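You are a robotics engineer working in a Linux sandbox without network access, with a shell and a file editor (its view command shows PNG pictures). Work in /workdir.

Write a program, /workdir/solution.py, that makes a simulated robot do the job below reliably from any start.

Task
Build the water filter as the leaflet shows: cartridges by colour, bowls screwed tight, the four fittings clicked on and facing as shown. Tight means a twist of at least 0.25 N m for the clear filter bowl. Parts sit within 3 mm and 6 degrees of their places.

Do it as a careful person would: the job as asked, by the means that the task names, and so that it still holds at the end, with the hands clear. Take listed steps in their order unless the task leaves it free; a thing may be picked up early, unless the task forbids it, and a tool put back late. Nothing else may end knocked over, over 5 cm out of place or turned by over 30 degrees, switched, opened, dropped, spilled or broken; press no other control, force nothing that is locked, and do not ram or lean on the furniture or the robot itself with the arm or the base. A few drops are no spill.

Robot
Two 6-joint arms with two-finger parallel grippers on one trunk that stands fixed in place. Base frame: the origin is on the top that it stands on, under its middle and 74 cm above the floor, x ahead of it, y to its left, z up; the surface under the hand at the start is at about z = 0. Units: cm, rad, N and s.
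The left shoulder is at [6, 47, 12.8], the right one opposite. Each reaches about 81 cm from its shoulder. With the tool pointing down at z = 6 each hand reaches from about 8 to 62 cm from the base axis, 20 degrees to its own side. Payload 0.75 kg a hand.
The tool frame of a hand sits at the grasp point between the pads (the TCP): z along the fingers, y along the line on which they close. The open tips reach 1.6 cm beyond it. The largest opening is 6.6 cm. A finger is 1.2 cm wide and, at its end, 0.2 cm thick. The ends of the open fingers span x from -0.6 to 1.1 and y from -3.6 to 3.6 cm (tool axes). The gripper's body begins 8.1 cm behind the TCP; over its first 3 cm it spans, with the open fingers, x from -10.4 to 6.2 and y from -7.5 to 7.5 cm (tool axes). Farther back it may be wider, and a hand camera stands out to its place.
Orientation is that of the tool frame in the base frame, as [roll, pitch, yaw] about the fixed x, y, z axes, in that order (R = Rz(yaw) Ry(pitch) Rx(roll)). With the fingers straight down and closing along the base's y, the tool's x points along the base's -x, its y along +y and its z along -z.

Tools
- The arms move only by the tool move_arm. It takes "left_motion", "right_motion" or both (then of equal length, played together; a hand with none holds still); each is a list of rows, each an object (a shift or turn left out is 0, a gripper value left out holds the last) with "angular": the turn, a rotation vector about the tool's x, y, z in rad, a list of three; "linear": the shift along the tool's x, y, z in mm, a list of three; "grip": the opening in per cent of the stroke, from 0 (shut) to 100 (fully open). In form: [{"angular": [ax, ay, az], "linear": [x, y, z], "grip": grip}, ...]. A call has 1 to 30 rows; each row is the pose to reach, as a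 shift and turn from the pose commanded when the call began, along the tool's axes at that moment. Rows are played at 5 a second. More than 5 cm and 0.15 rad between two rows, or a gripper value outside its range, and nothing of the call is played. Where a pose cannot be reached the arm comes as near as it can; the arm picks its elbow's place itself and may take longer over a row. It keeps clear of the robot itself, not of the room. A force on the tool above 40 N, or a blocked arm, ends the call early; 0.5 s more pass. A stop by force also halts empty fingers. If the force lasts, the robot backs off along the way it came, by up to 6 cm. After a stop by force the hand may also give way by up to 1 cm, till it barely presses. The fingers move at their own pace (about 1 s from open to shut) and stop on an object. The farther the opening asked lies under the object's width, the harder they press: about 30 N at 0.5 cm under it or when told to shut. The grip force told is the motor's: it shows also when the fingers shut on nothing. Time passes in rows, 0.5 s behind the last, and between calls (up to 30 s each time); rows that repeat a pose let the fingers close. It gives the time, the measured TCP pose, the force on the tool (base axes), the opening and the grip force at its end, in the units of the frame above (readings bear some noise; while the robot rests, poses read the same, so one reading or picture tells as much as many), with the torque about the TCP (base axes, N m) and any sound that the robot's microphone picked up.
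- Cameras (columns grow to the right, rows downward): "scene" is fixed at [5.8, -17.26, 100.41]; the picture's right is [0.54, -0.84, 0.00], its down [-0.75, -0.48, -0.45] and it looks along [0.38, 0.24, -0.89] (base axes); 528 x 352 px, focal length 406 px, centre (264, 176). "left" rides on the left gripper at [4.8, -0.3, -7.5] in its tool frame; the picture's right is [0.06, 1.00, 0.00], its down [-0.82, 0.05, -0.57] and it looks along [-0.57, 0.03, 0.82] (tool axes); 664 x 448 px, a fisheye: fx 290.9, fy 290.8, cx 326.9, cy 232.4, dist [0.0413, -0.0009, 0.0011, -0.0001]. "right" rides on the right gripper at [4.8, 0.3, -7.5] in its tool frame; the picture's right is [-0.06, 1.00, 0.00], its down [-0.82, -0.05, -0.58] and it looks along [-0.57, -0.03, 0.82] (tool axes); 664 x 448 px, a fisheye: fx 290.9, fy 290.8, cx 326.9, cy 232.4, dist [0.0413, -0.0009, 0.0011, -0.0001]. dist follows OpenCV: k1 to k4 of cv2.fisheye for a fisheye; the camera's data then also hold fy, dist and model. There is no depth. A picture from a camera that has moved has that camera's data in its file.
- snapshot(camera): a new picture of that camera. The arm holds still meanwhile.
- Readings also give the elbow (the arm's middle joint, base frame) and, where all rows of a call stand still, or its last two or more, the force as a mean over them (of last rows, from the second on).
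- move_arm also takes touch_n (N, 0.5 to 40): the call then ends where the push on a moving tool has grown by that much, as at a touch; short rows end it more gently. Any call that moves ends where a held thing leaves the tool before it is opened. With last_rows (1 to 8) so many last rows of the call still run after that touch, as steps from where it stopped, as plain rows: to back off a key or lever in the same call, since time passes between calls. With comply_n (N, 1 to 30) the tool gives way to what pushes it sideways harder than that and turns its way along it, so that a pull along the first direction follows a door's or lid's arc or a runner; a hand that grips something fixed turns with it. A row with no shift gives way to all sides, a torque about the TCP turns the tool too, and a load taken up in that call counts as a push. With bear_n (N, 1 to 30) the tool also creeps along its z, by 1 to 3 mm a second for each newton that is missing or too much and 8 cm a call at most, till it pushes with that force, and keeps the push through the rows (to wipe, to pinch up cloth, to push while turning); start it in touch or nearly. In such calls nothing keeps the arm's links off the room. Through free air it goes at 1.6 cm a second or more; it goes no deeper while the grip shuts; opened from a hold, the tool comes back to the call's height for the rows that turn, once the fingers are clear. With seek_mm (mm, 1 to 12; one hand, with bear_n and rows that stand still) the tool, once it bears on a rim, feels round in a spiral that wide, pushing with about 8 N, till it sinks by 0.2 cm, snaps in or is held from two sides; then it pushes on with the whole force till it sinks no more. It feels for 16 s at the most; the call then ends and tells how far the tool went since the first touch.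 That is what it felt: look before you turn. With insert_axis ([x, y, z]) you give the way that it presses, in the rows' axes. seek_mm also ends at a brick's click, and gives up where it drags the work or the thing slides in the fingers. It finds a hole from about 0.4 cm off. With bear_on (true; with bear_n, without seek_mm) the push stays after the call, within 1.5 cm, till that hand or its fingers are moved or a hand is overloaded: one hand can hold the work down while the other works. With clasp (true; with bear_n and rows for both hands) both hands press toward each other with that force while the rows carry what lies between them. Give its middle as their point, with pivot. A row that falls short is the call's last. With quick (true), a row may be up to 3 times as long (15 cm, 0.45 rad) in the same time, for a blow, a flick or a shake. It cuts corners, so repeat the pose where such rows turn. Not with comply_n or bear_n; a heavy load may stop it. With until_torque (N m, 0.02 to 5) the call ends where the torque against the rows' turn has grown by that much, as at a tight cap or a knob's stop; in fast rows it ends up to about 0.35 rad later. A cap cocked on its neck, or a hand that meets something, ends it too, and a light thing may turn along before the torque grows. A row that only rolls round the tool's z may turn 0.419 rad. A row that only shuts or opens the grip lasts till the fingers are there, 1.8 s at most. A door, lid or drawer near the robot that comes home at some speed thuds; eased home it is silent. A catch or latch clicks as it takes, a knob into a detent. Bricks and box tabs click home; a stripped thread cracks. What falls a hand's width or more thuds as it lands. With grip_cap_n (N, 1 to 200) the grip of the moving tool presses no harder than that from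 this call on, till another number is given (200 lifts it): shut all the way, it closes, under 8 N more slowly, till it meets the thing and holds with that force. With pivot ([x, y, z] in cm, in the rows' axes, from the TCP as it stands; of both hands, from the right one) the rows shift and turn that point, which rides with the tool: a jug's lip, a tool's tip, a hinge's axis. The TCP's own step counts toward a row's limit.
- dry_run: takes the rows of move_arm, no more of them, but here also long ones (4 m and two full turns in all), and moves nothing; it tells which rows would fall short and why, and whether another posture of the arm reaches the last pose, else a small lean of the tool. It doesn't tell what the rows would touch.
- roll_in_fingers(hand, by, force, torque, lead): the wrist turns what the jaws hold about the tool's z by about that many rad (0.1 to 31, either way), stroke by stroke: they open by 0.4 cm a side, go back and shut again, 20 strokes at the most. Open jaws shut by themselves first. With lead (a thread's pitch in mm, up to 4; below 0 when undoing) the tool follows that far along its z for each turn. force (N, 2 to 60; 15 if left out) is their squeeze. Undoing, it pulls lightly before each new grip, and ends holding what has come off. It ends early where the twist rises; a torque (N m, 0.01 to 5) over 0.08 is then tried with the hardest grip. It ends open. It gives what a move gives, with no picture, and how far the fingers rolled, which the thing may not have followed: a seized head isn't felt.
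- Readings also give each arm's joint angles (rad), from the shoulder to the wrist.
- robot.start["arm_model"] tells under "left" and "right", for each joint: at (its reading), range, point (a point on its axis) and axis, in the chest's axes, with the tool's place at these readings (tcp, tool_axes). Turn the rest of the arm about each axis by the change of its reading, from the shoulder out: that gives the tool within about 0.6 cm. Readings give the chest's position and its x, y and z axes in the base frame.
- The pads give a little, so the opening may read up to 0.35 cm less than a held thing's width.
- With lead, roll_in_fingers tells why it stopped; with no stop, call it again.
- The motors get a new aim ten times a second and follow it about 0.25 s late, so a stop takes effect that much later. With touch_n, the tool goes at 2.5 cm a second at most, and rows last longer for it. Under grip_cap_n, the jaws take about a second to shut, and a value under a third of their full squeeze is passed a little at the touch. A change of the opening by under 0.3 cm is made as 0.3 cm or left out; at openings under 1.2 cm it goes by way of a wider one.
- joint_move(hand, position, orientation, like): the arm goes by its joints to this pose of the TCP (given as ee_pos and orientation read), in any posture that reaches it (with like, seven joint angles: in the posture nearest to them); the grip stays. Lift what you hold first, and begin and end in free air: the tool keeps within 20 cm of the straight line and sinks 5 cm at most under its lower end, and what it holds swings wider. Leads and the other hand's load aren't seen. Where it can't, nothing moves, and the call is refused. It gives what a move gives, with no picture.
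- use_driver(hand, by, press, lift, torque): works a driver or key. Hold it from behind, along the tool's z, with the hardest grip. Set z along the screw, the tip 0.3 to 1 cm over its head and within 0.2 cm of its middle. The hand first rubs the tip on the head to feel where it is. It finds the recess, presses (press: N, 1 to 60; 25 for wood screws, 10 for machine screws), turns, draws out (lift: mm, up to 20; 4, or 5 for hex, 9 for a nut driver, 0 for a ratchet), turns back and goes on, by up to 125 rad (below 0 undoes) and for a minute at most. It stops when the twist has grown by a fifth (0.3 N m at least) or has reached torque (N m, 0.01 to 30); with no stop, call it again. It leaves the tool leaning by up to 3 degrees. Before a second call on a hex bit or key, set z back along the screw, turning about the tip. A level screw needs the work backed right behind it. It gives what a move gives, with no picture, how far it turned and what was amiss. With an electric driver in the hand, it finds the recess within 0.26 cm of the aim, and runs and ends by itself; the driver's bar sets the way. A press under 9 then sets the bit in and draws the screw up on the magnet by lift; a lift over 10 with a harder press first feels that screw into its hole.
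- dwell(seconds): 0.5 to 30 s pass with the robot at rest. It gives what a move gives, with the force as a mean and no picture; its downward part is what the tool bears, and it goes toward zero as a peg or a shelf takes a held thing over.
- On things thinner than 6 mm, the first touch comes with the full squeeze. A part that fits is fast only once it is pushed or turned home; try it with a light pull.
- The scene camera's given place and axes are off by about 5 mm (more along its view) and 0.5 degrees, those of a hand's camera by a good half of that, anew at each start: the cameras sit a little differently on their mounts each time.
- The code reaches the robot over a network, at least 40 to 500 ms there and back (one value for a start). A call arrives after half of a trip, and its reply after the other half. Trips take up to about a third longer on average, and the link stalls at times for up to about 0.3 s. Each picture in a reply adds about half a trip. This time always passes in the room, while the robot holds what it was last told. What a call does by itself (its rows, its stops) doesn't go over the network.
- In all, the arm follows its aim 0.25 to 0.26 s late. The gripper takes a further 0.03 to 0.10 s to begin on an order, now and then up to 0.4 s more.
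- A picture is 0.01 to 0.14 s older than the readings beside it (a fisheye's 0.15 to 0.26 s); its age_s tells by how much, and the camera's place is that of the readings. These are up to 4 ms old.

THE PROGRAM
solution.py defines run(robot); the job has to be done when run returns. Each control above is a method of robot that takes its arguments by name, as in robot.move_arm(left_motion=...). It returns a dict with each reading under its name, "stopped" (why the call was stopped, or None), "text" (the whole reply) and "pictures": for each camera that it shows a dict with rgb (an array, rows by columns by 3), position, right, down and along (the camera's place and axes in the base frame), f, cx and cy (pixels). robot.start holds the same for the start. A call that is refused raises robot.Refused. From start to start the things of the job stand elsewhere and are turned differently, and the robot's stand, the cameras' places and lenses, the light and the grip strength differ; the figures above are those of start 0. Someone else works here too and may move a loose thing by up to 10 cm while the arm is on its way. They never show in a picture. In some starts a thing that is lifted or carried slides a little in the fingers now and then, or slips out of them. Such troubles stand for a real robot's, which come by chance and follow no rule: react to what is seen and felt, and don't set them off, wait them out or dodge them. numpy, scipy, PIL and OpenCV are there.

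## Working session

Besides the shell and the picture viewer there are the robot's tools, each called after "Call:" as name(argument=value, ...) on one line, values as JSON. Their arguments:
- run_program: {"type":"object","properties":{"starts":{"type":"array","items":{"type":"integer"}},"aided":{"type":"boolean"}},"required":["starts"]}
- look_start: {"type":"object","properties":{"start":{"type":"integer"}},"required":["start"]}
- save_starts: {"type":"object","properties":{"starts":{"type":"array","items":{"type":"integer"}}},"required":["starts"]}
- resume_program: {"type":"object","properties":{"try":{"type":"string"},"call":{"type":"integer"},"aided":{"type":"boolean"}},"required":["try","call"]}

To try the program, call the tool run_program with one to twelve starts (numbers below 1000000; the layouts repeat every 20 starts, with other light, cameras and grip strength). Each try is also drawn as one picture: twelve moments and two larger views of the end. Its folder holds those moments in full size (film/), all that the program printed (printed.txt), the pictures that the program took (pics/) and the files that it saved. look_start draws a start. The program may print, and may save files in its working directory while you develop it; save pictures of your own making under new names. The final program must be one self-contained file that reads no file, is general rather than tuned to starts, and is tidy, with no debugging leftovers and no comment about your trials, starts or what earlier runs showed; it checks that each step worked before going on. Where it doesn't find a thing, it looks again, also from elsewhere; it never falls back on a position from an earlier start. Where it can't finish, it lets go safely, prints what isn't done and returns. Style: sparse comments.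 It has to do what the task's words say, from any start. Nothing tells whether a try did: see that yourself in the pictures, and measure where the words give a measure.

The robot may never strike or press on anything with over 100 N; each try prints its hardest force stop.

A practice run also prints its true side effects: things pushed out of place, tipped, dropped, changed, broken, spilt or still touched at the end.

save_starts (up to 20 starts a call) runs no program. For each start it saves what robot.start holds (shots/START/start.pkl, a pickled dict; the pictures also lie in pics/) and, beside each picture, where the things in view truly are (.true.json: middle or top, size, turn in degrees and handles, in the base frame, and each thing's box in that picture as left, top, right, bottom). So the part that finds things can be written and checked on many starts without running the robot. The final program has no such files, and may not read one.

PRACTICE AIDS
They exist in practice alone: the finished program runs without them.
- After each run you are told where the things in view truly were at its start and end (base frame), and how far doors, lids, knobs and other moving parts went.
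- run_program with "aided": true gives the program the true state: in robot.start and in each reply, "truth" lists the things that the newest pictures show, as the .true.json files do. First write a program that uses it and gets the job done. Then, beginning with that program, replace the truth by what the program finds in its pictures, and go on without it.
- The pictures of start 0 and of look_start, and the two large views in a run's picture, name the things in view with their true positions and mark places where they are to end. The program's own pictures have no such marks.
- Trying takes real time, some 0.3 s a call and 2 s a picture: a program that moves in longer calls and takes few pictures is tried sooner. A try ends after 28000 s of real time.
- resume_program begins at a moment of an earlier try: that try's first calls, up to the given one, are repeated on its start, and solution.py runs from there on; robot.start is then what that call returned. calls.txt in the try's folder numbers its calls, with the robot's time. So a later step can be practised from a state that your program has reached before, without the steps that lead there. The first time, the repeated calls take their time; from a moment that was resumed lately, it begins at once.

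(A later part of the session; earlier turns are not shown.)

Call:
run_program(starts=[34,40,35,39,20,21,22,23,24,25,26,27], aided=true)

```text
start 34: the program ran to its end; ended at 427 s after 245 calls; force stops 0; side effects: none; picture: runs/049_start34/film.png
truly, at the start (base frame, cm): water filter base middle [39.2, -2.4, 3.3], turned -93.0 degrees; red seal ring middle [28.0, 31.7, 2.0], turned -93.0 degrees; yellow filter cartridge middle [44.1, 23.4, 4.9], turned -93.0 degrees; blue end plug middle [36.5, 31.3, 2.3], turned -93.0 degrees; red seal ring middle [27.6, 24.3, 2.0], turned -93.0 degrees; black filter cartridge middle [44.5, 30.9, 4.9], turned -93.0 degrees; blue end plug middle [36.1, 23.8, 2.3], turned -93.0 degrees; red seal ring middle [27.2, 16.8, 2.0], turned -93.0 degrees; green filter cartridge middle [43.7, 15.9, 4.9], turned -93.0 degrees; blue end plug middle [35.7, 16.3, 2.3], turned -93.0 degrees; clear filter bowl middle [41.1, -22.5, 5.8], turned -93.0 degrees; clear filter bowl middle [40.6, -32.5, 5.8], turned -93.0 degrees; clear filter bowl middle [31.4, -35.5, 5.8], turned -93.0 degrees; grey inlet elbow middle [26.7, 7.1, 2.6], turned -93.0 degrees; filter gauge middle [26.2, -2.7, 3.7], turned -93.0 degrees; red filter lever middle [25.8, -11.2, 2.5], turned -93.0 degrees
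truly, at the end (base frame, cm): water filter base middle [39.2, -2.4, 3.3], turned -93.0 degrees; red seal ring middle [28.0, 31.7, 2.0], turned -93.0 degrees; yellow filter cartridge middle [42.0, 6.1, 7.5], turned -101.0 degrees; blue end plug middle [42.1, 6.2, 11.6], turned -103.0 degrees; red seal ring middle [27.6, 24.3, 2.0], turned -93.0 degrees; black filter cartridge middle [41.5, -2.6, 7.5], turned -133.0 degrees; blue end plug middle [41.5, -2.7, 11.6], turned -120.0 degrees; red seal ring middle [27.2, 16.8, 2.0], turned -93.0 degrees; green filter cartridge middle [41.1, -11.1, 7.5], turned -142.0 degrees; blue end plug middle [41.1, -11.0, 11.6], turned -144.0 degrees; clear filter bowl middle [41.1, -22.5, 5.8], turned -93.0 degrees; clear filter bowl middle [40.6, -32.5, 5.8], turned -93.0 degrees; clear filter bowl middle [31.4, -35.5, 5.8], turned -93.0 degrees; grey inlet elbow middle [26.7, 7.1, 2.6], turned -93.0 degrees; filter gauge middle [26.1, -2.7, 3.7], turned -93.0 degrees; red filter lever middle [25.8, -11.2, 2.5], turned -93.0 degrees
calls 245 pics 80 real 1029

start 40: the program ran to its end; ended at 445 s after 242 calls; force stops 0; side effects: none; picture: runs/049_start40/film.png
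truly, at the start (base frame, cm): water filter base middle [40.4, -2.5, 3.3], turned -89.0 degrees; red seal ring middle [26.7, 30.7, 2.0], turned -89.0 degrees; yellow filter cartridge middle [43.3, 23.6, 4.9], turned -89.0 degrees; blue end plug middle [35.2, 30.9, 2.3], turned -89.0 degrees; red seal ring middle [26.8, 23.2, 2.0], turned -89.0 degrees; black filter cartridge middle [43.2, 31.1, 4.9], turned -89.0 degrees; blue end plug middle [35.3, 23.4, 2.3], turned -89.0 degrees; red seal ring middle [27.0, 15.7, 2.0], turned -89.0 degrees; green filter cartridge middle [43.5, 16.1, 4.9], turned -89.0 degrees; blue end plug middle [35.5, 15.9, 2.3], turned -89.0 degrees; clear filter bowl middle [43.8, -22.4, 5.8], turned -89.0 degrees; clear filter bowl middle [44.1, -32.4, 5.8], turned -89.0 degrees; clear filter bowl middle [35.1, -36.1, 5.8], turned -89.0 degrees; grey inlet elbow middle [27.2, 6.0, 2.6], turned -89.0 degrees; filter gauge middle [27.4, -3.8, 3.7], turned -89.0 degrees; red filter lever middle [27.7, -12.3, 2.5], turned -89.0 degrees
truly, at the end (base frame, cm): water filter base middle [40.4, -2.5, 3.3], turned -89.0 degrees; red seal ring middle [26.7, 30.7, 2.0], turned -89.0 degrees; yellow filter cartridge middle [42.6, 6.2, 7.5], turned -108.0 degrees; blue end plug middle [42.6, 6.2, 11.6], turned -99.0 degrees; red seal ring middle [26.8, 23.2, 2.0], turned -89.0 degrees; black filter cartridge middle [42.8, -2.4, 7.5], turned -120.0 degrees; blue end plug middle [42.7, -2.3, 11.6], turned -129.0 degrees; red seal ring middle [27.0, 15.7, 2.0], turned -89.0 degrees; green filter cartridge middle [43.0, -11.0, 7.5], turned -149.0 degrees; blue end plug middle [43.0, -10.9, 11.7], turned -163.0 degrees; clear filter bowl middle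 [43.8, -22.4, 5.8], turned -89.0 degrees; clear filter bowl middle [44.1, -32.4, 5.8], turned -89.0 degrees; clear filter bowl middle [35.1, -36.1, 5.8], turned -89.0 degrees; grey inlet elbow middle [27.2, 6.0, 2.6], turned -89.0 degrees; filter gauge middle [27.4, -3.8, 3.7], turned -89.0 degrees; red filter lever middle [27.7, -12.3, 2.5], turned -89.0 degrees
calls 242 pics 83 real 1056

start 35: the program ran to its end; ended at 564 s after 266 calls; force stops 0; side effects: none; picture: runs/049_start35/film.png
truly, at the start (base frame, cm): water filter base middle [35.2, -3.8, 3.3], turned -87.0 degrees; red seal ring middle [20.7, 29.1, 2.0], turned -87.0 degrees; yellow filter cartridge middle [37.5, 22.3, 4.9], turned -87.0 degrees; blue end plug middle [29.2, 29.4, 2.3], turned -87.0 degrees; red seal ring middle [21.0, 21.6, 2.0], turned -87.0 degrees; black filter cartridge middle [37.2, 29.8, 4.9], turned -87.0 degrees; blue end plug middle [29.5, 22.0, 2.3], turned -87.0 degrees; red seal ring middle [21.4, 14.1, 2.0], turned -87.0 degrees; green filter cartridge middle [37.8, 14.8, 4.9], turned -87.0 degrees; blue end plug middle [29.8, 14.5, 2.3], turned -87.0 degrees; clear filter bowl middle [39.1, -23.7, 5.8], turned -87.0 degrees; clear filter bowl middle [39.5, -33.7, 5.8], turned -87.0 degrees; clear filter bowl middle [30.7, -37.6, 5.8], turned -87.0 degrees; grey inlet elbow middle [21.8, 4.4, 2.6], turned -87.0 degrees; filter gauge middle [22.2, -5.4, 3.7], turned -87.0 degrees; red filter lever middle [22.7, -13.9, 2.5], turned -87.0 degrees
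truly, at the end (base frame, cm): water filter base middle [35.2, -3.8, 3.3], turned -87.0 degrees; red seal ring middle [20.7, 29.1, 2.0], turned -87.0 degrees; yellow filter cartridge middle [37.5, 22.3, 4.9], turned -87.0 degrees; blue end plug middle [29.2, 29.4, 2.3], turned -87.0 degrees; red seal ring middle [21.0, 21.6, 2.0], turned -87.0 degrees; black filter cartridge middle [37.2, 29.8, 4.9], turned -87.0 degrees; blue end plug middle [29.5, 22.0, 2.3], turned -87.0 degrees; red seal ring middle [21.4, 14.1, 2.0], turned -87.0 degrees; green filter cartridge middle [38.0, -12.3, 7.5], turned -139.0 degrees; blue end plug middle [37.9, -12.2, 11.7], turned -138.0 degrees; clear filter bowl middle [38.0, -12.3, 8.8], turned 78.0 degrees; clear filter bowl middle [39.5, -33.7, 5.8], turned -87.0 degrees; clear filter bowl middle [30.7, -37.6, 5.8], turned -87.0 degrees; grey inlet elbow middle [21.8, 4.4, 2.6], turned -87.0 degrees; filter gauge middle [22.2, -5.4, 3.7], turned -87.0 degrees; red filter lever middle [22.7, -13.9, 2.5], turned -87.0 degrees
calls 266 pics 73 real 1351

start 39: the program ran to its end; ended at 543 s after 259 calls; force stops 0; side effects: none; picture: runs/049_start39/film.png
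truly, at the start (base frame, cm): water filter base middle [41.3, -2.3, 3.3], turned -91.0 degrees; red seal ring middle [29.0, 31.5, 2.0], turned -91.0 degrees; yellow filter cartridge middle [45.4, 23.6, 4.9], turned -91.0 degrees; blue end plug middle [37.5, 31.3, 2.3], turned -91.0 degrees; red seal ring middle [28.9, 24.0, 2.0], turned -91.0 degrees; black filter cartridge middle [45.5, 31.1, 4.9], turned -91.0 degrees; blue end plug middle [37.4, 23.8, 2.3], turned -91.0 degrees; red seal ring middle [28.7, 16.5, 2.0], turned -91.0 degrees; green filter cartridge middle [45.2, 16.1, 4.9], turned -91.0 degrees; blue end plug middle [37.2, 16.3, 2.3], turned -91.0 degrees; clear filter bowl middle [43.9, -22.3, 5.8], turned -91.0 degrees; clear filter bowl middle [43.7, -32.3, 5.8], turned -91.0 degrees; clear filter bowl middle [34.7, -35.7, 5.8], turned -91.0 degrees; grey inlet elbow middle [28.5, 6.8, 2.6], turned -91.0 degrees; filter gauge middle [28.3, -3.0, 3.7], turned -91.0 degrees; red filter lever middle [28.3, -11.5, 2.5], turned -91.0 degrees
truly, at the end (base frame, cm): water filter base middle [41.3, -2.3, 3.3], turned -91.0 degrees; red seal ring middle [29.0, 31.5, 2.0], turned -91.0 degrees; yellow filter cartridge middle [45.4, 23.6, 4.9], turned -91.0 degrees; blue end plug middle [37.5, 31.3, 2.3], turned -91.0 degrees; red seal ring middle [28.9, 24.0, 2.0], turned -91.0 degrees; black filter cartridge middle [45.5, 31.1, 4.9], turned -91.0 degrees; blue end plug middle [37.4, 23.8, 2.3], turned -91.0 degrees; red seal ring middle [28.7, 16.5, 2.0], turned -91.0 degrees; green filter cartridge middle [43.5, -10.9, 7.5], turned -141.0 degrees; blue end plug middle [43.5, -10.9, 11.6], turned -141.0 degrees; clear filter bowl middle [43.5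, -10.9, 8.8], turned 83.0 degrees; clear filter bowl middle [43.7, -32.3, 5.8], turned -91.0 degrees; clear filter bowl middle [34.7, -35.7, 5.8], turned -91.0 degrees; grey inlet elbow middle [28.5, 6.8, 2.6], turned -91.0 degrees; filter gauge middle [28.3, -3.0, 3.7], turned -91.0 degrees; red filter lever middle [28.3, -11.5, 2.5], turned -91.0 degrees
calls 259 pics 69 real 1334

start 20: the program ran to its end; ended at 389 s after 179 calls; force stops 0; side effects: none; picture: runs/049_start20/film.png
truly, at the start (base frame, cm): water filter base middle [40.4, -2.5, 3.3], turned -89.0 degrees; red seal ring middle [26.7, 30.7, 2.0], turned -89.0 degrees; yellow filter cartridge middle [43.3, 23.6, 4.9], turned -89.0 degrees; blue end plug middle [35.2, 30.9, 2.3], turned -89.0 degrees; red seal ring middle [26.8, 23.2, 2.0], turned -89.0 degrees; black filter cartridge middle [43.2, 31.1, 4.9], turned -89.0 degrees; blue end plug middle [35.3, 23.4, 2.3], turned -89.0 degrees; red seal ring middle [27.0, 15.7, 2.0], turned -89.0 degrees; green filter cartridge middle [43.5, 16.1, 4.9], turned -89.0 degrees; blue end plug middle [35.5, 15.9, 2.3], turned -89.0 degrees; clear filter bowl middle [43.8, -22.4, 5.8], turned -89.0 degrees; clear filter bowl middle [44.1, -32.4, 5.8], turned -89.0 degrees; clear filter bowl middle [35.1, -36.1, 5.8], turned -89.0 degrees; grey inlet elbow middle [27.2, 6.0, 2.6], turned -89.0 degrees; filter gauge middle [27.4, -3.8, 3.7], turned -89.0 degrees; red filter lever middle [27.7, -12.3, 2.5], turned -89.0 degrees
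truly, at the end (base frame, cm): water filter base middle [40.4, -2.5, 3.3], turned -89.0 degrees; red seal ring middle [26.7, 30.7, 2.0], turned -89.0 degrees; yellow filter cartridge middle [43.3, 23.6, 4.9], turned -89.0 degrees; blue end plug middle [35.2, 30.9, 2.3], turned -89.0 degrees; red seal ring middle [26.8, 23.2, 2.0], turned -89.0 degrees; black filter cartridge middle [43.2, 31.1, 4.9], turned -89.0 degrees; blue end plug middle [35.3, 23.4, 2.3], turned -89.0 degrees; red seal ring middle [27.0, 15.7, 2.0], turned -89.0 degrees; green filter cartridge middle [43.5, 16.1, 4.9], turned -89.0 degrees; blue end plug middle [35.5, 15.9, 2.3], turned -89.0 degrees; clear filter bowl middle [43.0, -11.1, 8.8], turned 111.0 degrees; clear filter bowl middle [44.1, -32.4, 5.8], turned -89.0 degrees; clear filter bowl middle [35.1, -36.1, 5.8], turned -89.0 degrees; grey inlet elbow middle [27.2, 6.0, 2.6], turned -89.0 degrees; filter gauge middle [27.4, -3.8, 3.7], turned -89.0 degrees; red filter lever middle [27.7, -12.3, 2.5], turned -89.0 degrees
calls 179 pics 48 real 938

start 21: the program ran to its end; ended at 390 s after 183 calls; force stops 0; side effects: none; picture: runs/049_start21/film.png
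truly, at the start (base frame, cm): water filter base middle [34.7, -2.5, 3.3], turned -93.0 degrees; red seal ring middle [23.5, 31.6, 2.0], turned -93.0 degrees; yellow filter cartridge middle [39.6, 23.3, 4.9], turned -93.0 degrees; blue end plug middle [32.0, 31.2, 2.3], turned -93.0 degrees; red seal ring middle [23.1, 24.2, 2.0], turned -93.0 degrees; black filter cartridge middle [40.0, 30.8, 4.9], turned -93.0 degrees; blue end plug middle [31.6, 23.7, 2.3], turned -93.0 degrees; red seal ring middle [22.7, 16.7, 2.0], turned -93.0 degrees; green filter cartridge middle [39.2, 15.8, 4.9], turned -93.0 degrees; blue end plug middle [31.2, 16.2, 2.3], turned -93.0 degrees; clear filter bowl middle [36.7, -22.6, 5.8], turned -93.0 degrees; clear filter bowl middle [36.2, -32.6, 5.8], turned -93.0 degrees; clear filter bowl middle [27.0, -35.6, 5.8], turned -93.0 degrees; grey inlet elbow middle [22.2, 7.0, 2.6], turned -93.0 degrees; filter gauge middle [21.7, -2.8, 3.7], turned -93.0 degrees; red filter lever middle [21.4, -11.3, 2.5], turned -93.0 degrees
truly, at the end (base frame, cm): water filter base middle [34.7, -2.5, 3.3], turned -93.0 degrees; red seal ring middle [23.5, 31.6, 2.0], turned -93.0 degrees; yellow filter cartridge middle [39.6, 23.3, 4.9], turned -93.0 degrees; blue end plug middle [32.0, 31.2, 2.3], turned -93.0 degrees; red seal ring middle [23.1, 24.2, 2.0], turned -93.0 degrees; black filter cartridge middle [40.0, 30.8, 4.9], turned -93.0 degrees; blue end plug middle [31.6, 23.7, 2.3], turned -93.0 degrees; red seal ring middle [22.7, 16.7, 2.0], turned -93.0 degrees; green filter cartridge middle [39.2, 15.8, 4.9], turned -93.0 degrees; blue end plug middle [31.2, 16.2, 2.3], turned -93.0 degrees; clear filter bowl middle [36.7,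 -11.2, 8.8], turned 98.0 degrees; clear filter bowl middle [36.2, -32.6, 5.8], turned -93.0 degrees; clear filter bowl middle [27.0, -35.6, 5.8], turned -93.0 degrees; grey inlet elbow middle [22.2, 7.0, 2.6], turned -93.0 degrees; filter gauge middle [21.7, -2.8, 3.7], turned -93.0 degrees; red filter lever middle [21.4, -11.3, 2.5], turned -93.0 degrees
calls 183 pics 48 real 930

start 22: the program ran to its end; ended at 411 s after 199 calls; force stops 0; side effects: none; picture: runs/049_start22/film.png
truly, at the start (base frame, cm): water filter base middle [39.8, -0.6, 3.3], turned -88.0 degrees; red seal ring middle [25.8, 32.6, 2.0], turned -88.0 degrees; yellow filter cartridge middle [42.5, 25.5, 4.9], turned -88.0 degrees; blue end plug middle [34.3, 32.8, 2.3], turned -88.0 degrees; red seal ring middle [26.0, 25.1, 2.0], turned -88.0 degrees; black filter cartridge middle [42.3, 33.0, 4.9], turned -88.0 degrees; blue end plug middle [34.5, 25.3, 2.3], turned -88.0 degrees; red seal ring middle [26.3, 17.6, 2.0], turned -88.0 degrees; green filter cartridge middle [42.7, 18.0, 4.9], turned -88.0 degrees; blue end plug middle [34.7, 17.8, 2.3], turned -88.0 degrees; clear filter bowl middle [43.3, -20.5, 5.8], turned -88.0 degrees; clear filter bowl middle [43.6, -30.5, 5.8], turned -88.0 degrees; clear filter bowl middle [34.7, -34.2, 5.8], turned -88.0 degrees; grey inlet elbow middle [26.5, 7.9, 2.6], turned -88.0 degrees; filter gauge middle [26.8, -1.9, 3.7], turned -88.0 degrees; red filter lever middle [27.1, -10.4, 2.5], turned -88.0 degrees
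truly, at the end (base frame, cm): water filter base middle [39.8, -0.6, 3.3], turned -89.0 degrees; red seal ring middle [25.8, 32.6, 2.0], turned -88.0 degrees; yellow filter cartridge middle [42.5, 25.5, 4.9], turned -88.0 degrees; blue end plug middle [34.3, 32.8, 2.3], turned -88.0 degrees; red seal ring middle [26.0, 25.1, 2.0], turned -88.0 degrees; black filter cartridge middle [42.3, 33.0, 4.9], turned -88.0 degrees; blue end plug middle [34.5, 25.3, 2.3], turned -88.0 degrees; red seal ring middle [26.3, 17.6, 2.0], turned -88.0 degrees; green filter cartridge middle [42.7, 18.0, 4.9], turned -88.0 degrees; blue end plug middle [34.8, 17.8, 2.3], turned -88.0 degrees; clear filter bowl middle [42.4, -9.1, 8.8], turned 98.0 degrees; clear filter bowl middle [43.6, -30.5, 5.8], turned -88.0 degrees; clear filter bowl middle [34.7, -34.2, 5.8], turned -88.0 degrees; grey inlet elbow middle [26.5, 7.9, 2.6], turned -88.0 degrees; filter gauge middle [26.8, -1.9, 3.7], turned -88.0 degrees; red filter lever middle [27.1, -10.4, 2.5], turned -88.0 degrees
calls 199 pics 52 real 1000

start 23: the program ran to its end; ended at 402 s after 195 calls; force stops 0; side effects: none; picture: runs/049_start23/film.png
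truly, at the start (base frame, cm): water filter base middle [34.3, -3.6, 3.3], turned -90.0 degrees; red seal ring middle [21.4, 30.0, 2.0], turned -90.0 degrees; yellow filter cartridge middle [37.8, 22.4, 4.9], turned -90.0 degrees; blue end plug middle [29.9, 29.9, 2.3], turned -90.0 degrees; red seal ring middle [21.3, 22.5, 2.0], turned -90.0 degrees; black filter cartridge middle [37.9, 29.9, 4.9], turned -90.0 degrees; blue end plug middle [29.8, 22.4, 2.3], turned -90.0 degrees; red seal ring middle [21.3, 15.0, 2.0], turned -90.0 degrees; green filter cartridge middle [37.8, 14.9, 4.9], turned -90.0 degrees; blue end plug middle [29.8, 14.9, 2.3], turned -90.0 degrees; clear filter bowl middle [37.3, -23.6, 5.8], turned -90.0 degrees; clear filter bowl middle [37.3, -33.6, 5.8], turned -90.0 degrees; clear filter bowl middle [28.3, -37.1, 5.8], turned -90.0 degrees; grey inlet elbow middle [21.3, 5.3, 2.6], turned -90.0 degrees; filter gauge middle [21.3, -4.5, 3.7], turned -90.0 degrees; red filter lever middle [21.4, -13.0, 2.5], turned -90.0 degrees
truly, at the end (base frame, cm): water filter base middle [34.3, -3.6, 3.3], turned -90.0 degrees; red seal ring middle [21.4, 30.0, 2.0], turned -90.0 degrees; yellow filter cartridge middle [37.8, 22.4, 4.9], turned -90.0 degrees; blue end plug middle [29.9, 29.9, 2.3], turned -90.0 degrees; red seal ring middle [21.3, 22.5, 2.0], turned -90.0 degrees; black filter cartridge middle [37.9, 29.9, 4.9], turned -90.0 degrees; blue end plug middle [29.8, 22.4, 2.3], turned -90.0 degrees; red seal ring middle [21.3, 15.0, 2.0], turned -90.0 degrees; green filter cartridge middle [37.8, 14.9, 4.9], turned -90.0 degrees; blue end plug middle [29.8, 14.9, 2.3], turned -90.0 degrees; clear filter bowl middle [36.7,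 -12.2, 8.8], turned 90.0 degrees; clear filter bowl middle [37.3, -33.6, 5.8], turned -90.0 degrees; clear filter bowl middle [28.3, -37.1, 5.8], turned -90.0 degrees; grey inlet elbow middle [21.3, 5.3, 2.6], turned -90.0 degrees; filter gauge middle [21.3, -4.5, 3.7], turned -90.0 degrees; red filter lever middle [21.4, -13.0, 2.5], turned -90.0 degrees
calls 195 pics 51 real 975

start 24: the program ran to its end; ended at 431 s after 204 calls; force stops 0; side effects: none; picture: runs/049_start24/film.png
truly, at the start (base frame, cm): water filter base middle [39.9, 0.3, 3.3], turned -92.0 degrees; red seal ring middle [28.1, 34.2, 2.0], turned -92.0 degrees; yellow filter cartridge middle [44.3, 26.1, 4.9], turned -92.0 degrees; blue end plug middle [36.6, 33.9, 2.3], turned -92.0 degrees; red seal ring middle [27.8, 26.7, 2.0], turned -92.0 degrees; black filter cartridge middle [44.6, 33.6, 4.9], turned -92.0 degrees; blue end plug middle [36.3, 26.4, 2.3], turned -92.0 degrees; red seal ring middle [27.5, 19.2, 2.0], turned -92.0 degrees; green filter cartridge middle [44.0, 18.6, 4.9], turned -92.0 degrees; blue end plug middle [36.0, 18.9, 2.3], turned -92.0 degrees; clear filter bowl middle [42.2, -19.8, 5.8], turned -92.0 degrees; clear filter bowl middle [41.9, -29.8, 5.8], turned -92.0 degrees; clear filter bowl middle [32.7, -33.0, 5.8], turned -92.0 degrees; grey inlet elbow middle [27.2, 9.5, 2.6], turned -92.0 degrees; filter gauge middle [26.9, -0.3, 3.7], turned -92.0 degrees; red filter lever middle [26.7, -8.8, 2.5], turned -92.0 degrees
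truly, at the end (base frame, cm): water filter base middle [39.9, 0.3, 3.3], turned -92.0 degrees; red seal ring middle [28.1, 34.2, 2.0], turned -92.0 degrees; yellow filter cartridge middle [44.3, 26.1, 4.9], turned -92.0 degrees; blue end plug middle [36.6, 33.9, 2.3], turned -92.0 degrees; red seal ring middle [27.8, 26.7, 2.0], turned -92.0 degrees; black filter cartridge middle [44.6, 33.6, 4.9], turned -92.0 degrees; blue end plug middle [36.3, 26.4, 2.3], turned -92.0 degrees; red seal ring middle [27.5, 19.2, 2.0], turned -92.0 degrees; green filter cartridge middle [44.0, 18.6, 4.9], turned -92.0 degrees; blue end plug middle [36.0, 18.9, 2.3], turned -92.0 degrees; clear filter bowl middle [42.0, -8.4, 8.8], turned 94.0 degrees; clear filter bowl middle [41.9, -29.8, 5.8], turned -92.0 degrees; clear filter bowl middle [32.7, -33.0, 5.8], turned -92.0 degrees; grey inlet elbow middle [27.2, 9.5, 2.6], turned -92.0 degrees; filter gauge middle [26.9, -0.3, 3.7], turned -92.0 degrees; red filter lever middle [26.7, -8.8, 2.5], turned -92.0 degrees
calls 204 pics 53 real 1052

start 25: the program ran to its end; ended at 439 s after 194 calls; force stops 0; side effects: none; picture: runs/049_start25/film.png
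truly, at the start (base frame, cm): water filter base middle [35.9, -3.4, 3.3], turned -89.0 degrees; red seal ring middle [22.0, 29.7, 2.0], turned -89.0 degrees; yellow filter cartridge middle [38.7, 22.6, 4.9], turned -89.0 degrees; blue end plug middle [30.5, 29.9, 2.3], turned -89.0 degrees; red seal ring middle [22.2, 22.2, 2.0], turned -89.0 degrees; black filter cartridge middle [38.5, 30.1, 4.9], turned -89.0 degrees; blue end plug middle [30.7, 22.4, 2.3], turned -89.0 degrees; red seal ring middle [22.4, 14.7, 2.0], turned -89.0 degrees; green filter cartridge middle [38.9, 15.1, 4.9], turned -89.0 degrees; blue end plug middle [30.9, 14.9, 2.3], turned -89.0 degrees; clear filter bowl middle [39.4, -23.4, 5.8], turned -89.0 degrees; clear filter bowl middle [39.6, -33.4, 5.8], turned -89.0 degrees; clear filter bowl middle [30.7, -37.1, 5.8], turned -89.0 degrees; grey inlet elbow middle [22.7, 5.0, 2.6], turned -89.0 degrees; filter gauge middle [22.9, -4.8, 3.7], turned -89.0 degrees; red filter lever middle [23.2, -13.3, 2.5], turned -89.0 degrees
truly, at the end (base frame, cm): water filter base middle [35.9, -3.4, 3.3], turned -89.0 degrees; red seal ring middle [22.0, 29.7, 2.0], turned -89.0 degrees; yellow filter cartridge middle [38.7, 22.6, 4.9], turned -89.0 degrees; blue end plug middle [30.5, 29.9, 2.3], turned -89.0 degrees; red seal ring middle [22.2, 22.2, 2.0], turned -89.0 degrees; black filter cartridge middle [38.5, 30.1, 4.9], turned -89.0 degrees; blue end plug middle [30.7, 22.4, 2.3], turned -89.0 degrees; red seal ring middle [22.4, 14.7, 2.0], turned -89.0 degrees; green filter cartridge middle [38.9, 15.1, 4.9], turned -89.0 degrees; blue end plug middle [30.9, 14.9, 2.3], turned -89.0 degrees; clear filter bowl middle [38.5,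 -12.0, 8.8], turned 92.0 degrees; clear filter bowl middle [39.6, -33.4, 5.8], turned -89.0 degrees; clear filter bowl middle [30.7, -37.1, 5.8], turned -89.0 degrees; grey inlet elbow middle [22.7, 5.0, 2.6], turned -89.0 degrees; filter gauge middle [22.9, -4.8, 3.7], turned -89.0 degrees; red filter lever middle [23.2, -13.3, 2.5], turned -89.0 degrees
calls 194 pics 51 real 1051

start 26: the program ran to its end; ended at 631 s after 287 calls; force stops 0; side effects: none; picture: runs/049_start26/film.png
truly, at the start (base frame, cm): water filter base middle [39.8, -0.4, 3.3], turned -91.0 degrees; red seal ring middle [27.7, 33.5, 2.0], turned -91.0 degrees; yellow filter cartridge middle [44.0, 25.5, 4.9], turned -91.0 degrees; blue end plug middle [36.2, 33.2, 2.3], turned -91.0 degrees; red seal ring middle [27.5, 26.0, 2.0], turned -91.0 degrees; black filter cartridge middle [44.2, 33.0, 4.9], turned -91.0 degrees; blue end plug middle [36.0, 25.7, 2.3], turned -91.0 degrees; red seal ring middle [27.3, 18.5, 2.0], turned -91.0 degrees; green filter cartridge middle [43.8, 18.0, 4.9], turned -91.0 degrees; blue end plug middle [35.8, 18.2, 2.3], turned -91.0 degrees; clear filter bowl middle [42.3, -20.4, 5.8], turned -91.0 degrees; clear filter bowl middle [42.1, -30.4, 5.8], turned -91.0 degrees; clear filter bowl middle [33.0, -33.7, 5.8], turned -91.0 degrees; grey inlet elbow middle [27.1, 8.8, 2.6], turned -91.0 degrees; filter gauge middle [26.8, -1.0, 3.7], turned -91.0 degrees; red filter lever middle [26.7, -9.5, 2.5], turned -91.0 degrees
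truly, at the end (base frame, cm): water filter base middle [39.8, -0.3, 3.3], turned -91.0 degrees; red seal ring middle [27.7, 33.5, 2.0], turned -91.0 degrees; yellow filter cartridge middle [44.0, 25.5, 4.9], turned -91.0 degrees; blue end plug middle [36.2, 33.2, 2.3], turned -91.0 degrees; red seal ring middle [27.5, 26.0, 2.0], turned -91.0 degrees; black filter cartridge middle [44.2, 33.0, 4.9], turned -91.0 degrees; blue end plug middle [36.0, 25.7, 2.3], turned -91.0 degrees; red seal ring middle [27.3, 18.5, 2.0], turned -91.0 degrees; green filter cartridge middle [43.8, 18.1, 4.9], turned -91.0 degrees; blue end plug middle [35.8, 18.3, 2.3], turned -91.0 degrees; clear filter bowl middle [42.0, -9.0, 8.8], turned 105.0 degrees; clear filter bowl middle [42.1, -30.4, 5.8], turned -91.0 degrees; clear filter bowl middle [33.0, -33.7, 5.8], turned -91.0 degrees; grey inlet elbow middle [27.1, 8.8, 2.6], turned -91.0 degrees; filter gauge middle [26.8, -1.0, 3.7], turned -91.0 degrees; red filter lever middle [26.7, -9.5, 2.5], turned -91.0 degrees
Trying again: the spout is not seen on its seat.
calls 287 pics 69 real 1448

start 27: the program ran to its end; ended at 419 s after 201 calls; force stops 0; side effects: none; picture: runs/049_start27/film.png
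truly, at the start (base frame, cm): water filter base middle [34.7, -3.4, 3.3], turned -88.0 degrees; red seal ring middle [20.8, 29.7, 2.0], turned -88.0 degrees; yellow filter cartridge middle [37.5, 22.7, 4.9], turned -88.0 degrees; blue end plug middle [29.3, 29.9, 2.3], turned -88.0 degrees; red seal ring middle [21.0, 22.2, 2.0], turned -88.0 degrees; black filter cartridge middle [37.3, 30.2, 4.9], turned -88.0 degrees; blue end plug middle [29.5, 22.4, 2.3], turned -88.0 degrees; red seal ring middle [21.2, 14.7, 2.0], turned -88.0 degrees; green filter cartridge middle [37.7, 15.2, 4.9], turned -88.0 degrees; blue end plug middle [29.7, 14.9, 2.3], turned -88.0 degrees; clear filter bowl middle [38.3, -23.3, 5.8], turned -88.0 degrees; clear filter bowl middle [38.6, -33.3, 5.8], turned -88.0 degrees; clear filter bowl middle [29.7, -37.1, 5.8], turned -88.0 degrees; grey inlet elbow middle [21.5, 5.0, 2.6], turned -88.0 degrees; filter gauge middle [21.8, -4.8, 3.7], turned -88.0 degrees; red filter lever middle [22.1, -13.3, 2.5], turned -88.0 degrees
truly, at the end (base frame, cm): water filter base middle [34.8, -3.4, 3.3], turned -88.0 degrees; red seal ring middle [20.8, 29.7, 2.0], turned -88.0 degrees; yellow filter cartridge middle [37.5, 22.7, 4.9], turned -88.0 degrees; blue end plug middle [29.3, 29.9, 2.3], turned -88.0 degrees; red seal ring middle [21.0, 22.2, 2.0], turned -88.0 degrees; black filter cartridge middle [37.3, 30.2, 4.9], turned -88.0 degrees; blue end plug middle [29.5, 22.4, 2.3], turned -88.0 degrees; red seal ring middle [21.2, 14.7, 2.0], turned -88.0 degrees; green filter cartridge middle [37.7, 15.2, 4.9], turned -88.0 degrees; blue end plug middle [29.7, 14.9, 2.3], turned -88.0 degrees; clear filter bowl middle [37.4,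 -12.0, 8.8], turned 76.0 degrees; clear filter bowl middle [38.6, -33.3, 5.8], turned -88.0 degrees; clear filter bowl middle [29.7, -37.1, 5.8], turned -88.0 degrees; grey inlet elbow middle [21.5, 5.0, 2.6], turned -88.0 degrees; filter gauge middle [21.8, -4.8, 3.7], turned -88.0 degrees; red filter lever middle [22.1, -13.3, 2.5], turned -88.0 degrees
calls 201 pics 52 real 1002
```

```bash
cd /workdir; for s in 35 39 20 21 22 23 24 25 26 27; do echo == $s; grep -h "REVIEW spout\|heard: snap\|!!\|REFOUND" runs/049_start$s/log.txt | cut -c1-110; done; for s in 34 40 35 39; do echo == $s; grep -h "fit .* end plug" runs/049_start$s/log.txt | awk '{printf "%s ", $5} END {print ""}'; grep -h "REVIEW end" runs/049_start$s/log.txt | cut -c1-130; done
```

```text
== 35
234 REVIEW spout [-0.26 -0.04  0.22] tilt 1.3 yaw 1.9 truth None base [34.87 -3.59  2.92] [('water filter base
249 REVIEW spout [-0.11  0.09  0.05] tilt 0.9 yaw 0.2 truth None base [34.87 -3.59  2.92] [('water filter base
  # 258 [11.2s 544] move_arm 13  [30.83, -15.57, 7.34] F [-1.1, 0.6, -0.1] T [-0.24, 0.07, -0.03] o 1.4 0.0  h
262 REVIEW spout [0.12 0.08 0.14] tilt 1.1 yaw -0.2 truth None base [34.87 -3.59  2.93] [('water filter base',
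== 39
243 REVIEW spout [-0.13  0.01  0.34] tilt 0.8 yaw 1.0 truth None base [41.44 -2.04 -0.88] [('water filter base
  # 251 [13.3s 523] move_arm 13  [36.4, -14.22, 7.61] F [0.4, 0.6, 0.2] T [0.18, -0.11, 0.0] o 1.37 0.3  heard
255 REVIEW spout [ 0.05 -0.05  0.18] tilt 0.3 yaw -0.3 truth None base [41.45 -2.05 -0.87] [('water filter bas
== 20
163 REVIEW spout [-0.23 -0.05  0.35] tilt 1.0 yaw 0.3 truth None base [39.85 -2.56  1.29] [('water filter base
  # 171 [12.9s 371] move_arm 13  [35.53, -13.75, 7.52] F [-0.4, -1.4, -0.5] T [0.13, -0.21, 0.05] o 1.37 0.3  
175 REVIEW spout [0.08 0.   0.15] tilt 0.5 yaw 0.1 truth None base [39.85 -2.56  1.29] [('water filter base', 
== 21
167 REVIEW spout [-0.28 -0.02  0.17] tilt 1.3 yaw 1.3 truth None base [35.12 -2.49 -2.84] [('water filter base
  # 175 [12.1s 372] move_arm 13  [29.86, -14.51, 7.36] F [0.7, -2.6, -0.7] T [0.17, -0.2, 0.06] o 1.37 0.1  he
179 REVIEW spout [0.1  0.05 0.11] tilt 1.0 yaw 1.1 truth None base [35.12 -2.5  -2.84] [('water filter base', 
== 22
168 REVIEW spout [-0.25 -0.03  0.26] tilt 1.1 yaw 2.2 truth None base [39.77 -0.61  1.74] [('water filter base
182 REVIEW spout [-0.12  0.08  0.12] tilt 0.6 yaw 0.8 truth None base [39.78 -0.61  1.74] [('water filter base
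  # 191 [11.4s 393] move_arm 13  [35.27, -12.54, 7.53] F [-2.6, -4.8, -3.5] T [0.17, -0.19, 0.01] o 1.4 0.0  h
195 REVIEW spout [0.1  0.03 0.16] tilt 0.7 yaw 0.4 truth None base [39.78 -0.61  1.75] [('water filter base', 
== 23
163 REVIEW spout [-0.29 -0.05  0.13] tilt 1.1 yaw 2.0 truth None base [34.72 -3.81 -0.4 ] [('water filter base
177 REVIEW spout [-0.24 -0.01  0.04] tilt 1.0 yaw 1.0 truth None base [34.71 -3.81 -0.41] [('water filter base
  # 187 [12.3s 384] move_arm 13  [29.39, -15.62, 7.38] F [0.7, -1.1, -0.8] T [0.21, -0.29, 0.04] o 1.32 0.6  h
191 REVIEW spout [0.1  0.03 0.13] tilt 0.7 yaw 1.4 truth None base [34.72 -3.81 -0.4 ] [('water filter base', 
== 24
173 REVIEW spout [-0.24 -0.01  0.22] tilt 1.4 yaw 5.9 truth None base [39.64 -0.2  -2.54] [('water filter base
187 REVIEW spout [-0.14  0.07  0.1 ] tilt 0.7 yaw 1.3 truth None base [39.64 -0.21 -2.54] [('water filter base
  # 196 [13.1s 412] move_arm 13  [34.16, -10.63, 7.55] F [-1.9, -3.5, -2.4] T [0.28, -0.18, 0.03] o 1.33 0.2  
200 REVIEW spout [-0.   -0.05  0.14] tilt 0.3 yaw 1.6 truth None base [39.64 -0.22 -2.55] [('water filter base
== 25
163 REVIEW spout [-0.25 -0.01  0.2 ] tilt 1.6 yaw -6.1 truth None base [35.77 -3.72  1.11] [('water filter bas
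177 REVIEW spout [-0.23  0.01  0.17] tilt 1.0 yaw -1.0 truth None base [35.77 -3.71  1.1 ] [('water filter bas
  # 186 [11.8s 419] move_arm 13  [30.89, -15.1, 7.5] F [1.1, 0.9, -0.6] T [0.02, -0.15, -0.01] o 1.41 0.0  hea
190 REVIEW spout [ 0.02 -0.04  0.04] tilt 0.3 yaw -1.6 truth None base [35.79 -3.72  1.11] [('water filter bas
== 26
!! 231 advance: Trouble the spout is not seen on its seat
236 REFOUND True spout[ 35.95 -11.5    3.65]t7h19 [ 33.16 -12.42   8.91] truth None
271 REVIEW spout [-0.24 -0.04  0.13] tilt 1.0 yaw 1.1 truth None base [40.47 -0.08 -1.03] [('water filter base
  # 279 [8.9s 610] move_arm 13  [34.9, -12.86, 7.47] F [-2.2, -3.3, -3.2] T [0.16, -0.26, 0.05] o 1.39 0.1  he
283 REVIEW spout [ 0.04 -0.03  0.1 ] tilt 0.4 yaw 0.3 truth None base [40.46 -0.08 -1.02] [('water filter base
== 27
170 REVIEW spout [-0.26 -0.04  0.24] tilt 1.2 yaw -11.4 truth None base [35.02 -3.18  1.79] [('water filter ba
184 REVIEW spout [-0.25 -0.09  0.17] tilt 1.2 yaw -0.5 truth None base [35.02 -3.17  1.8 ] [('water filter bas
  # 193 [11.5s 401] move_arm 13  [30.7, -15.24, 7.55] F [2.2, 2.8, 1.2] T [0.02, -0.01, 0.0] o 1.39 0.4  heard
197 REVIEW spout [ 0.06 -0.06  0.02] tilt 0.2 yaw -1.0 truth None base [35.03 -3.16  1.8 ] [('water filter bas
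== 34
1.00 0.94 0.74 1.00 0.81 0.84 0.95 0.24 1.00 1.00 1.00 1.00 1.00 1.00 0.81 0.37 0.33 0.23 0.31 0.30 0.18 0.19 0.24 0.25 0.22 0.00 0.26 0.22 0.19 0.20 0.09 0.25 0.94 0.76 0.85 0.96 0.96 0.96 0.95 0.95 0.93 1.00 0.99 0.95 0.95 0.93 0.93 0.93 1.00 0.97 0.95 0.97 1.00 0.95 0.96 0.95 0.97 0.95 0.89 0.90 0.89 0.95 0.96 
177 REVIEW end plug [-0.03  0.   -0.01] tilt 0.9 yaw 0.2 truth ('blue end plug', [41.1, -11.0, 11.6], -144.0, 0) base [39.23 -2.17
209 REVIEW end plug [ 0.08 -0.15 -0.02] tilt 0.9 yaw -0.2 truth ('blue end plug', [41.5, -2.7, 11.6], -120.0, 1) base [39.2  -2.17
241 REVIEW end plug [ 0.    0.1  -0.01] tilt 1.0 yaw 0.8 truth ('blue end plug', [42.1, 6.2, 11.6], -103.0, 1) base [39.19 -2.17 -
== 40
0.95 0.92 1.00 0.95 0.92 0.87 0.89 1.00 1.00 1.00 0.91 0.91 1.00 1.00 1.00 0.63 0.40 0.27 0.28 0.24 0.22 0.26 0.24 0.22 0.21 0.10 0.29 0.26 0.29 0.00 0.23 0.94 0.78 0.88 0.98 0.99 0.97 0.83 0.98 0.89 0.97 0.95 0.97 0.94 0.96 0.96 0.98 0.89 0.98 1.00 0.98 0.99 0.95 0.98 0.92 0.92 0.90 0.95 0.95 0.95 0.93 0.95 0.97 0.97 0.98 
172 REVIEW end plug [0.01 0.01 0.02] tilt 2.4 yaw -0.5 truth ('blue end plug', [42.9, -10.9, 11.7], -163.0, 2) base [39.73 -2.49  
204 REVIEW end plug [-0.04  0.01 -0.05] tilt 0.8 yaw -0.3 truth ('blue end plug', [42.7, -2.3, 11.6], -129.0, 1) base [39.72 -2.5 
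238 REVIEW end plug [0.02 0.03 0.03] tilt 0.3 yaw -0.3 truth ('blue end plug', [42.6, 6.2, 11.6], -99.0, 0) base [39.7  -2.51  1.1
== 35
0.92 0.85 1.00 0.87 0.19 1.00 0.89 1.00 1.00 1.00 1.00 0.93 1.00 0.27 0.30 0.26 0.29 0.26 0.21 0.17 0.22 0.21 0.26 0.29 0.00 0.26 0.95 0.94 1.00 0.96 1.00 0.97 0.91 1.00 0.98 0.97 1.00 
106 REVIEW end plug [-0.06  0.02  0.09] tilt 3.5 yaw -0.5 truth ('blue end plug', [37.9, -12.2, 11.7], -138.0, 3) base [34.87 -3.5
== 39
1.00 1.00 0.85 1.00 0.76 0.86 0.86 1.00 0.18 1.00 1.00 1.00 1.00 1.00 0.00 0.53 0.00 0.21 0.33 0.27 0.23 0.18 0.14 0.25 0.25 0.19 0.03 0.94 0.94 0.98 0.96 0.96 0.98 0.89 1.00 0.96 1.00 
111 REVIEW end plug [-0.02 -0.    0.01] tilt 1.5 yaw -0.4 truth ('blue end plug', [43.5, -10.8, 11.6], -141.0, 1) base [41.48 -2.0
```

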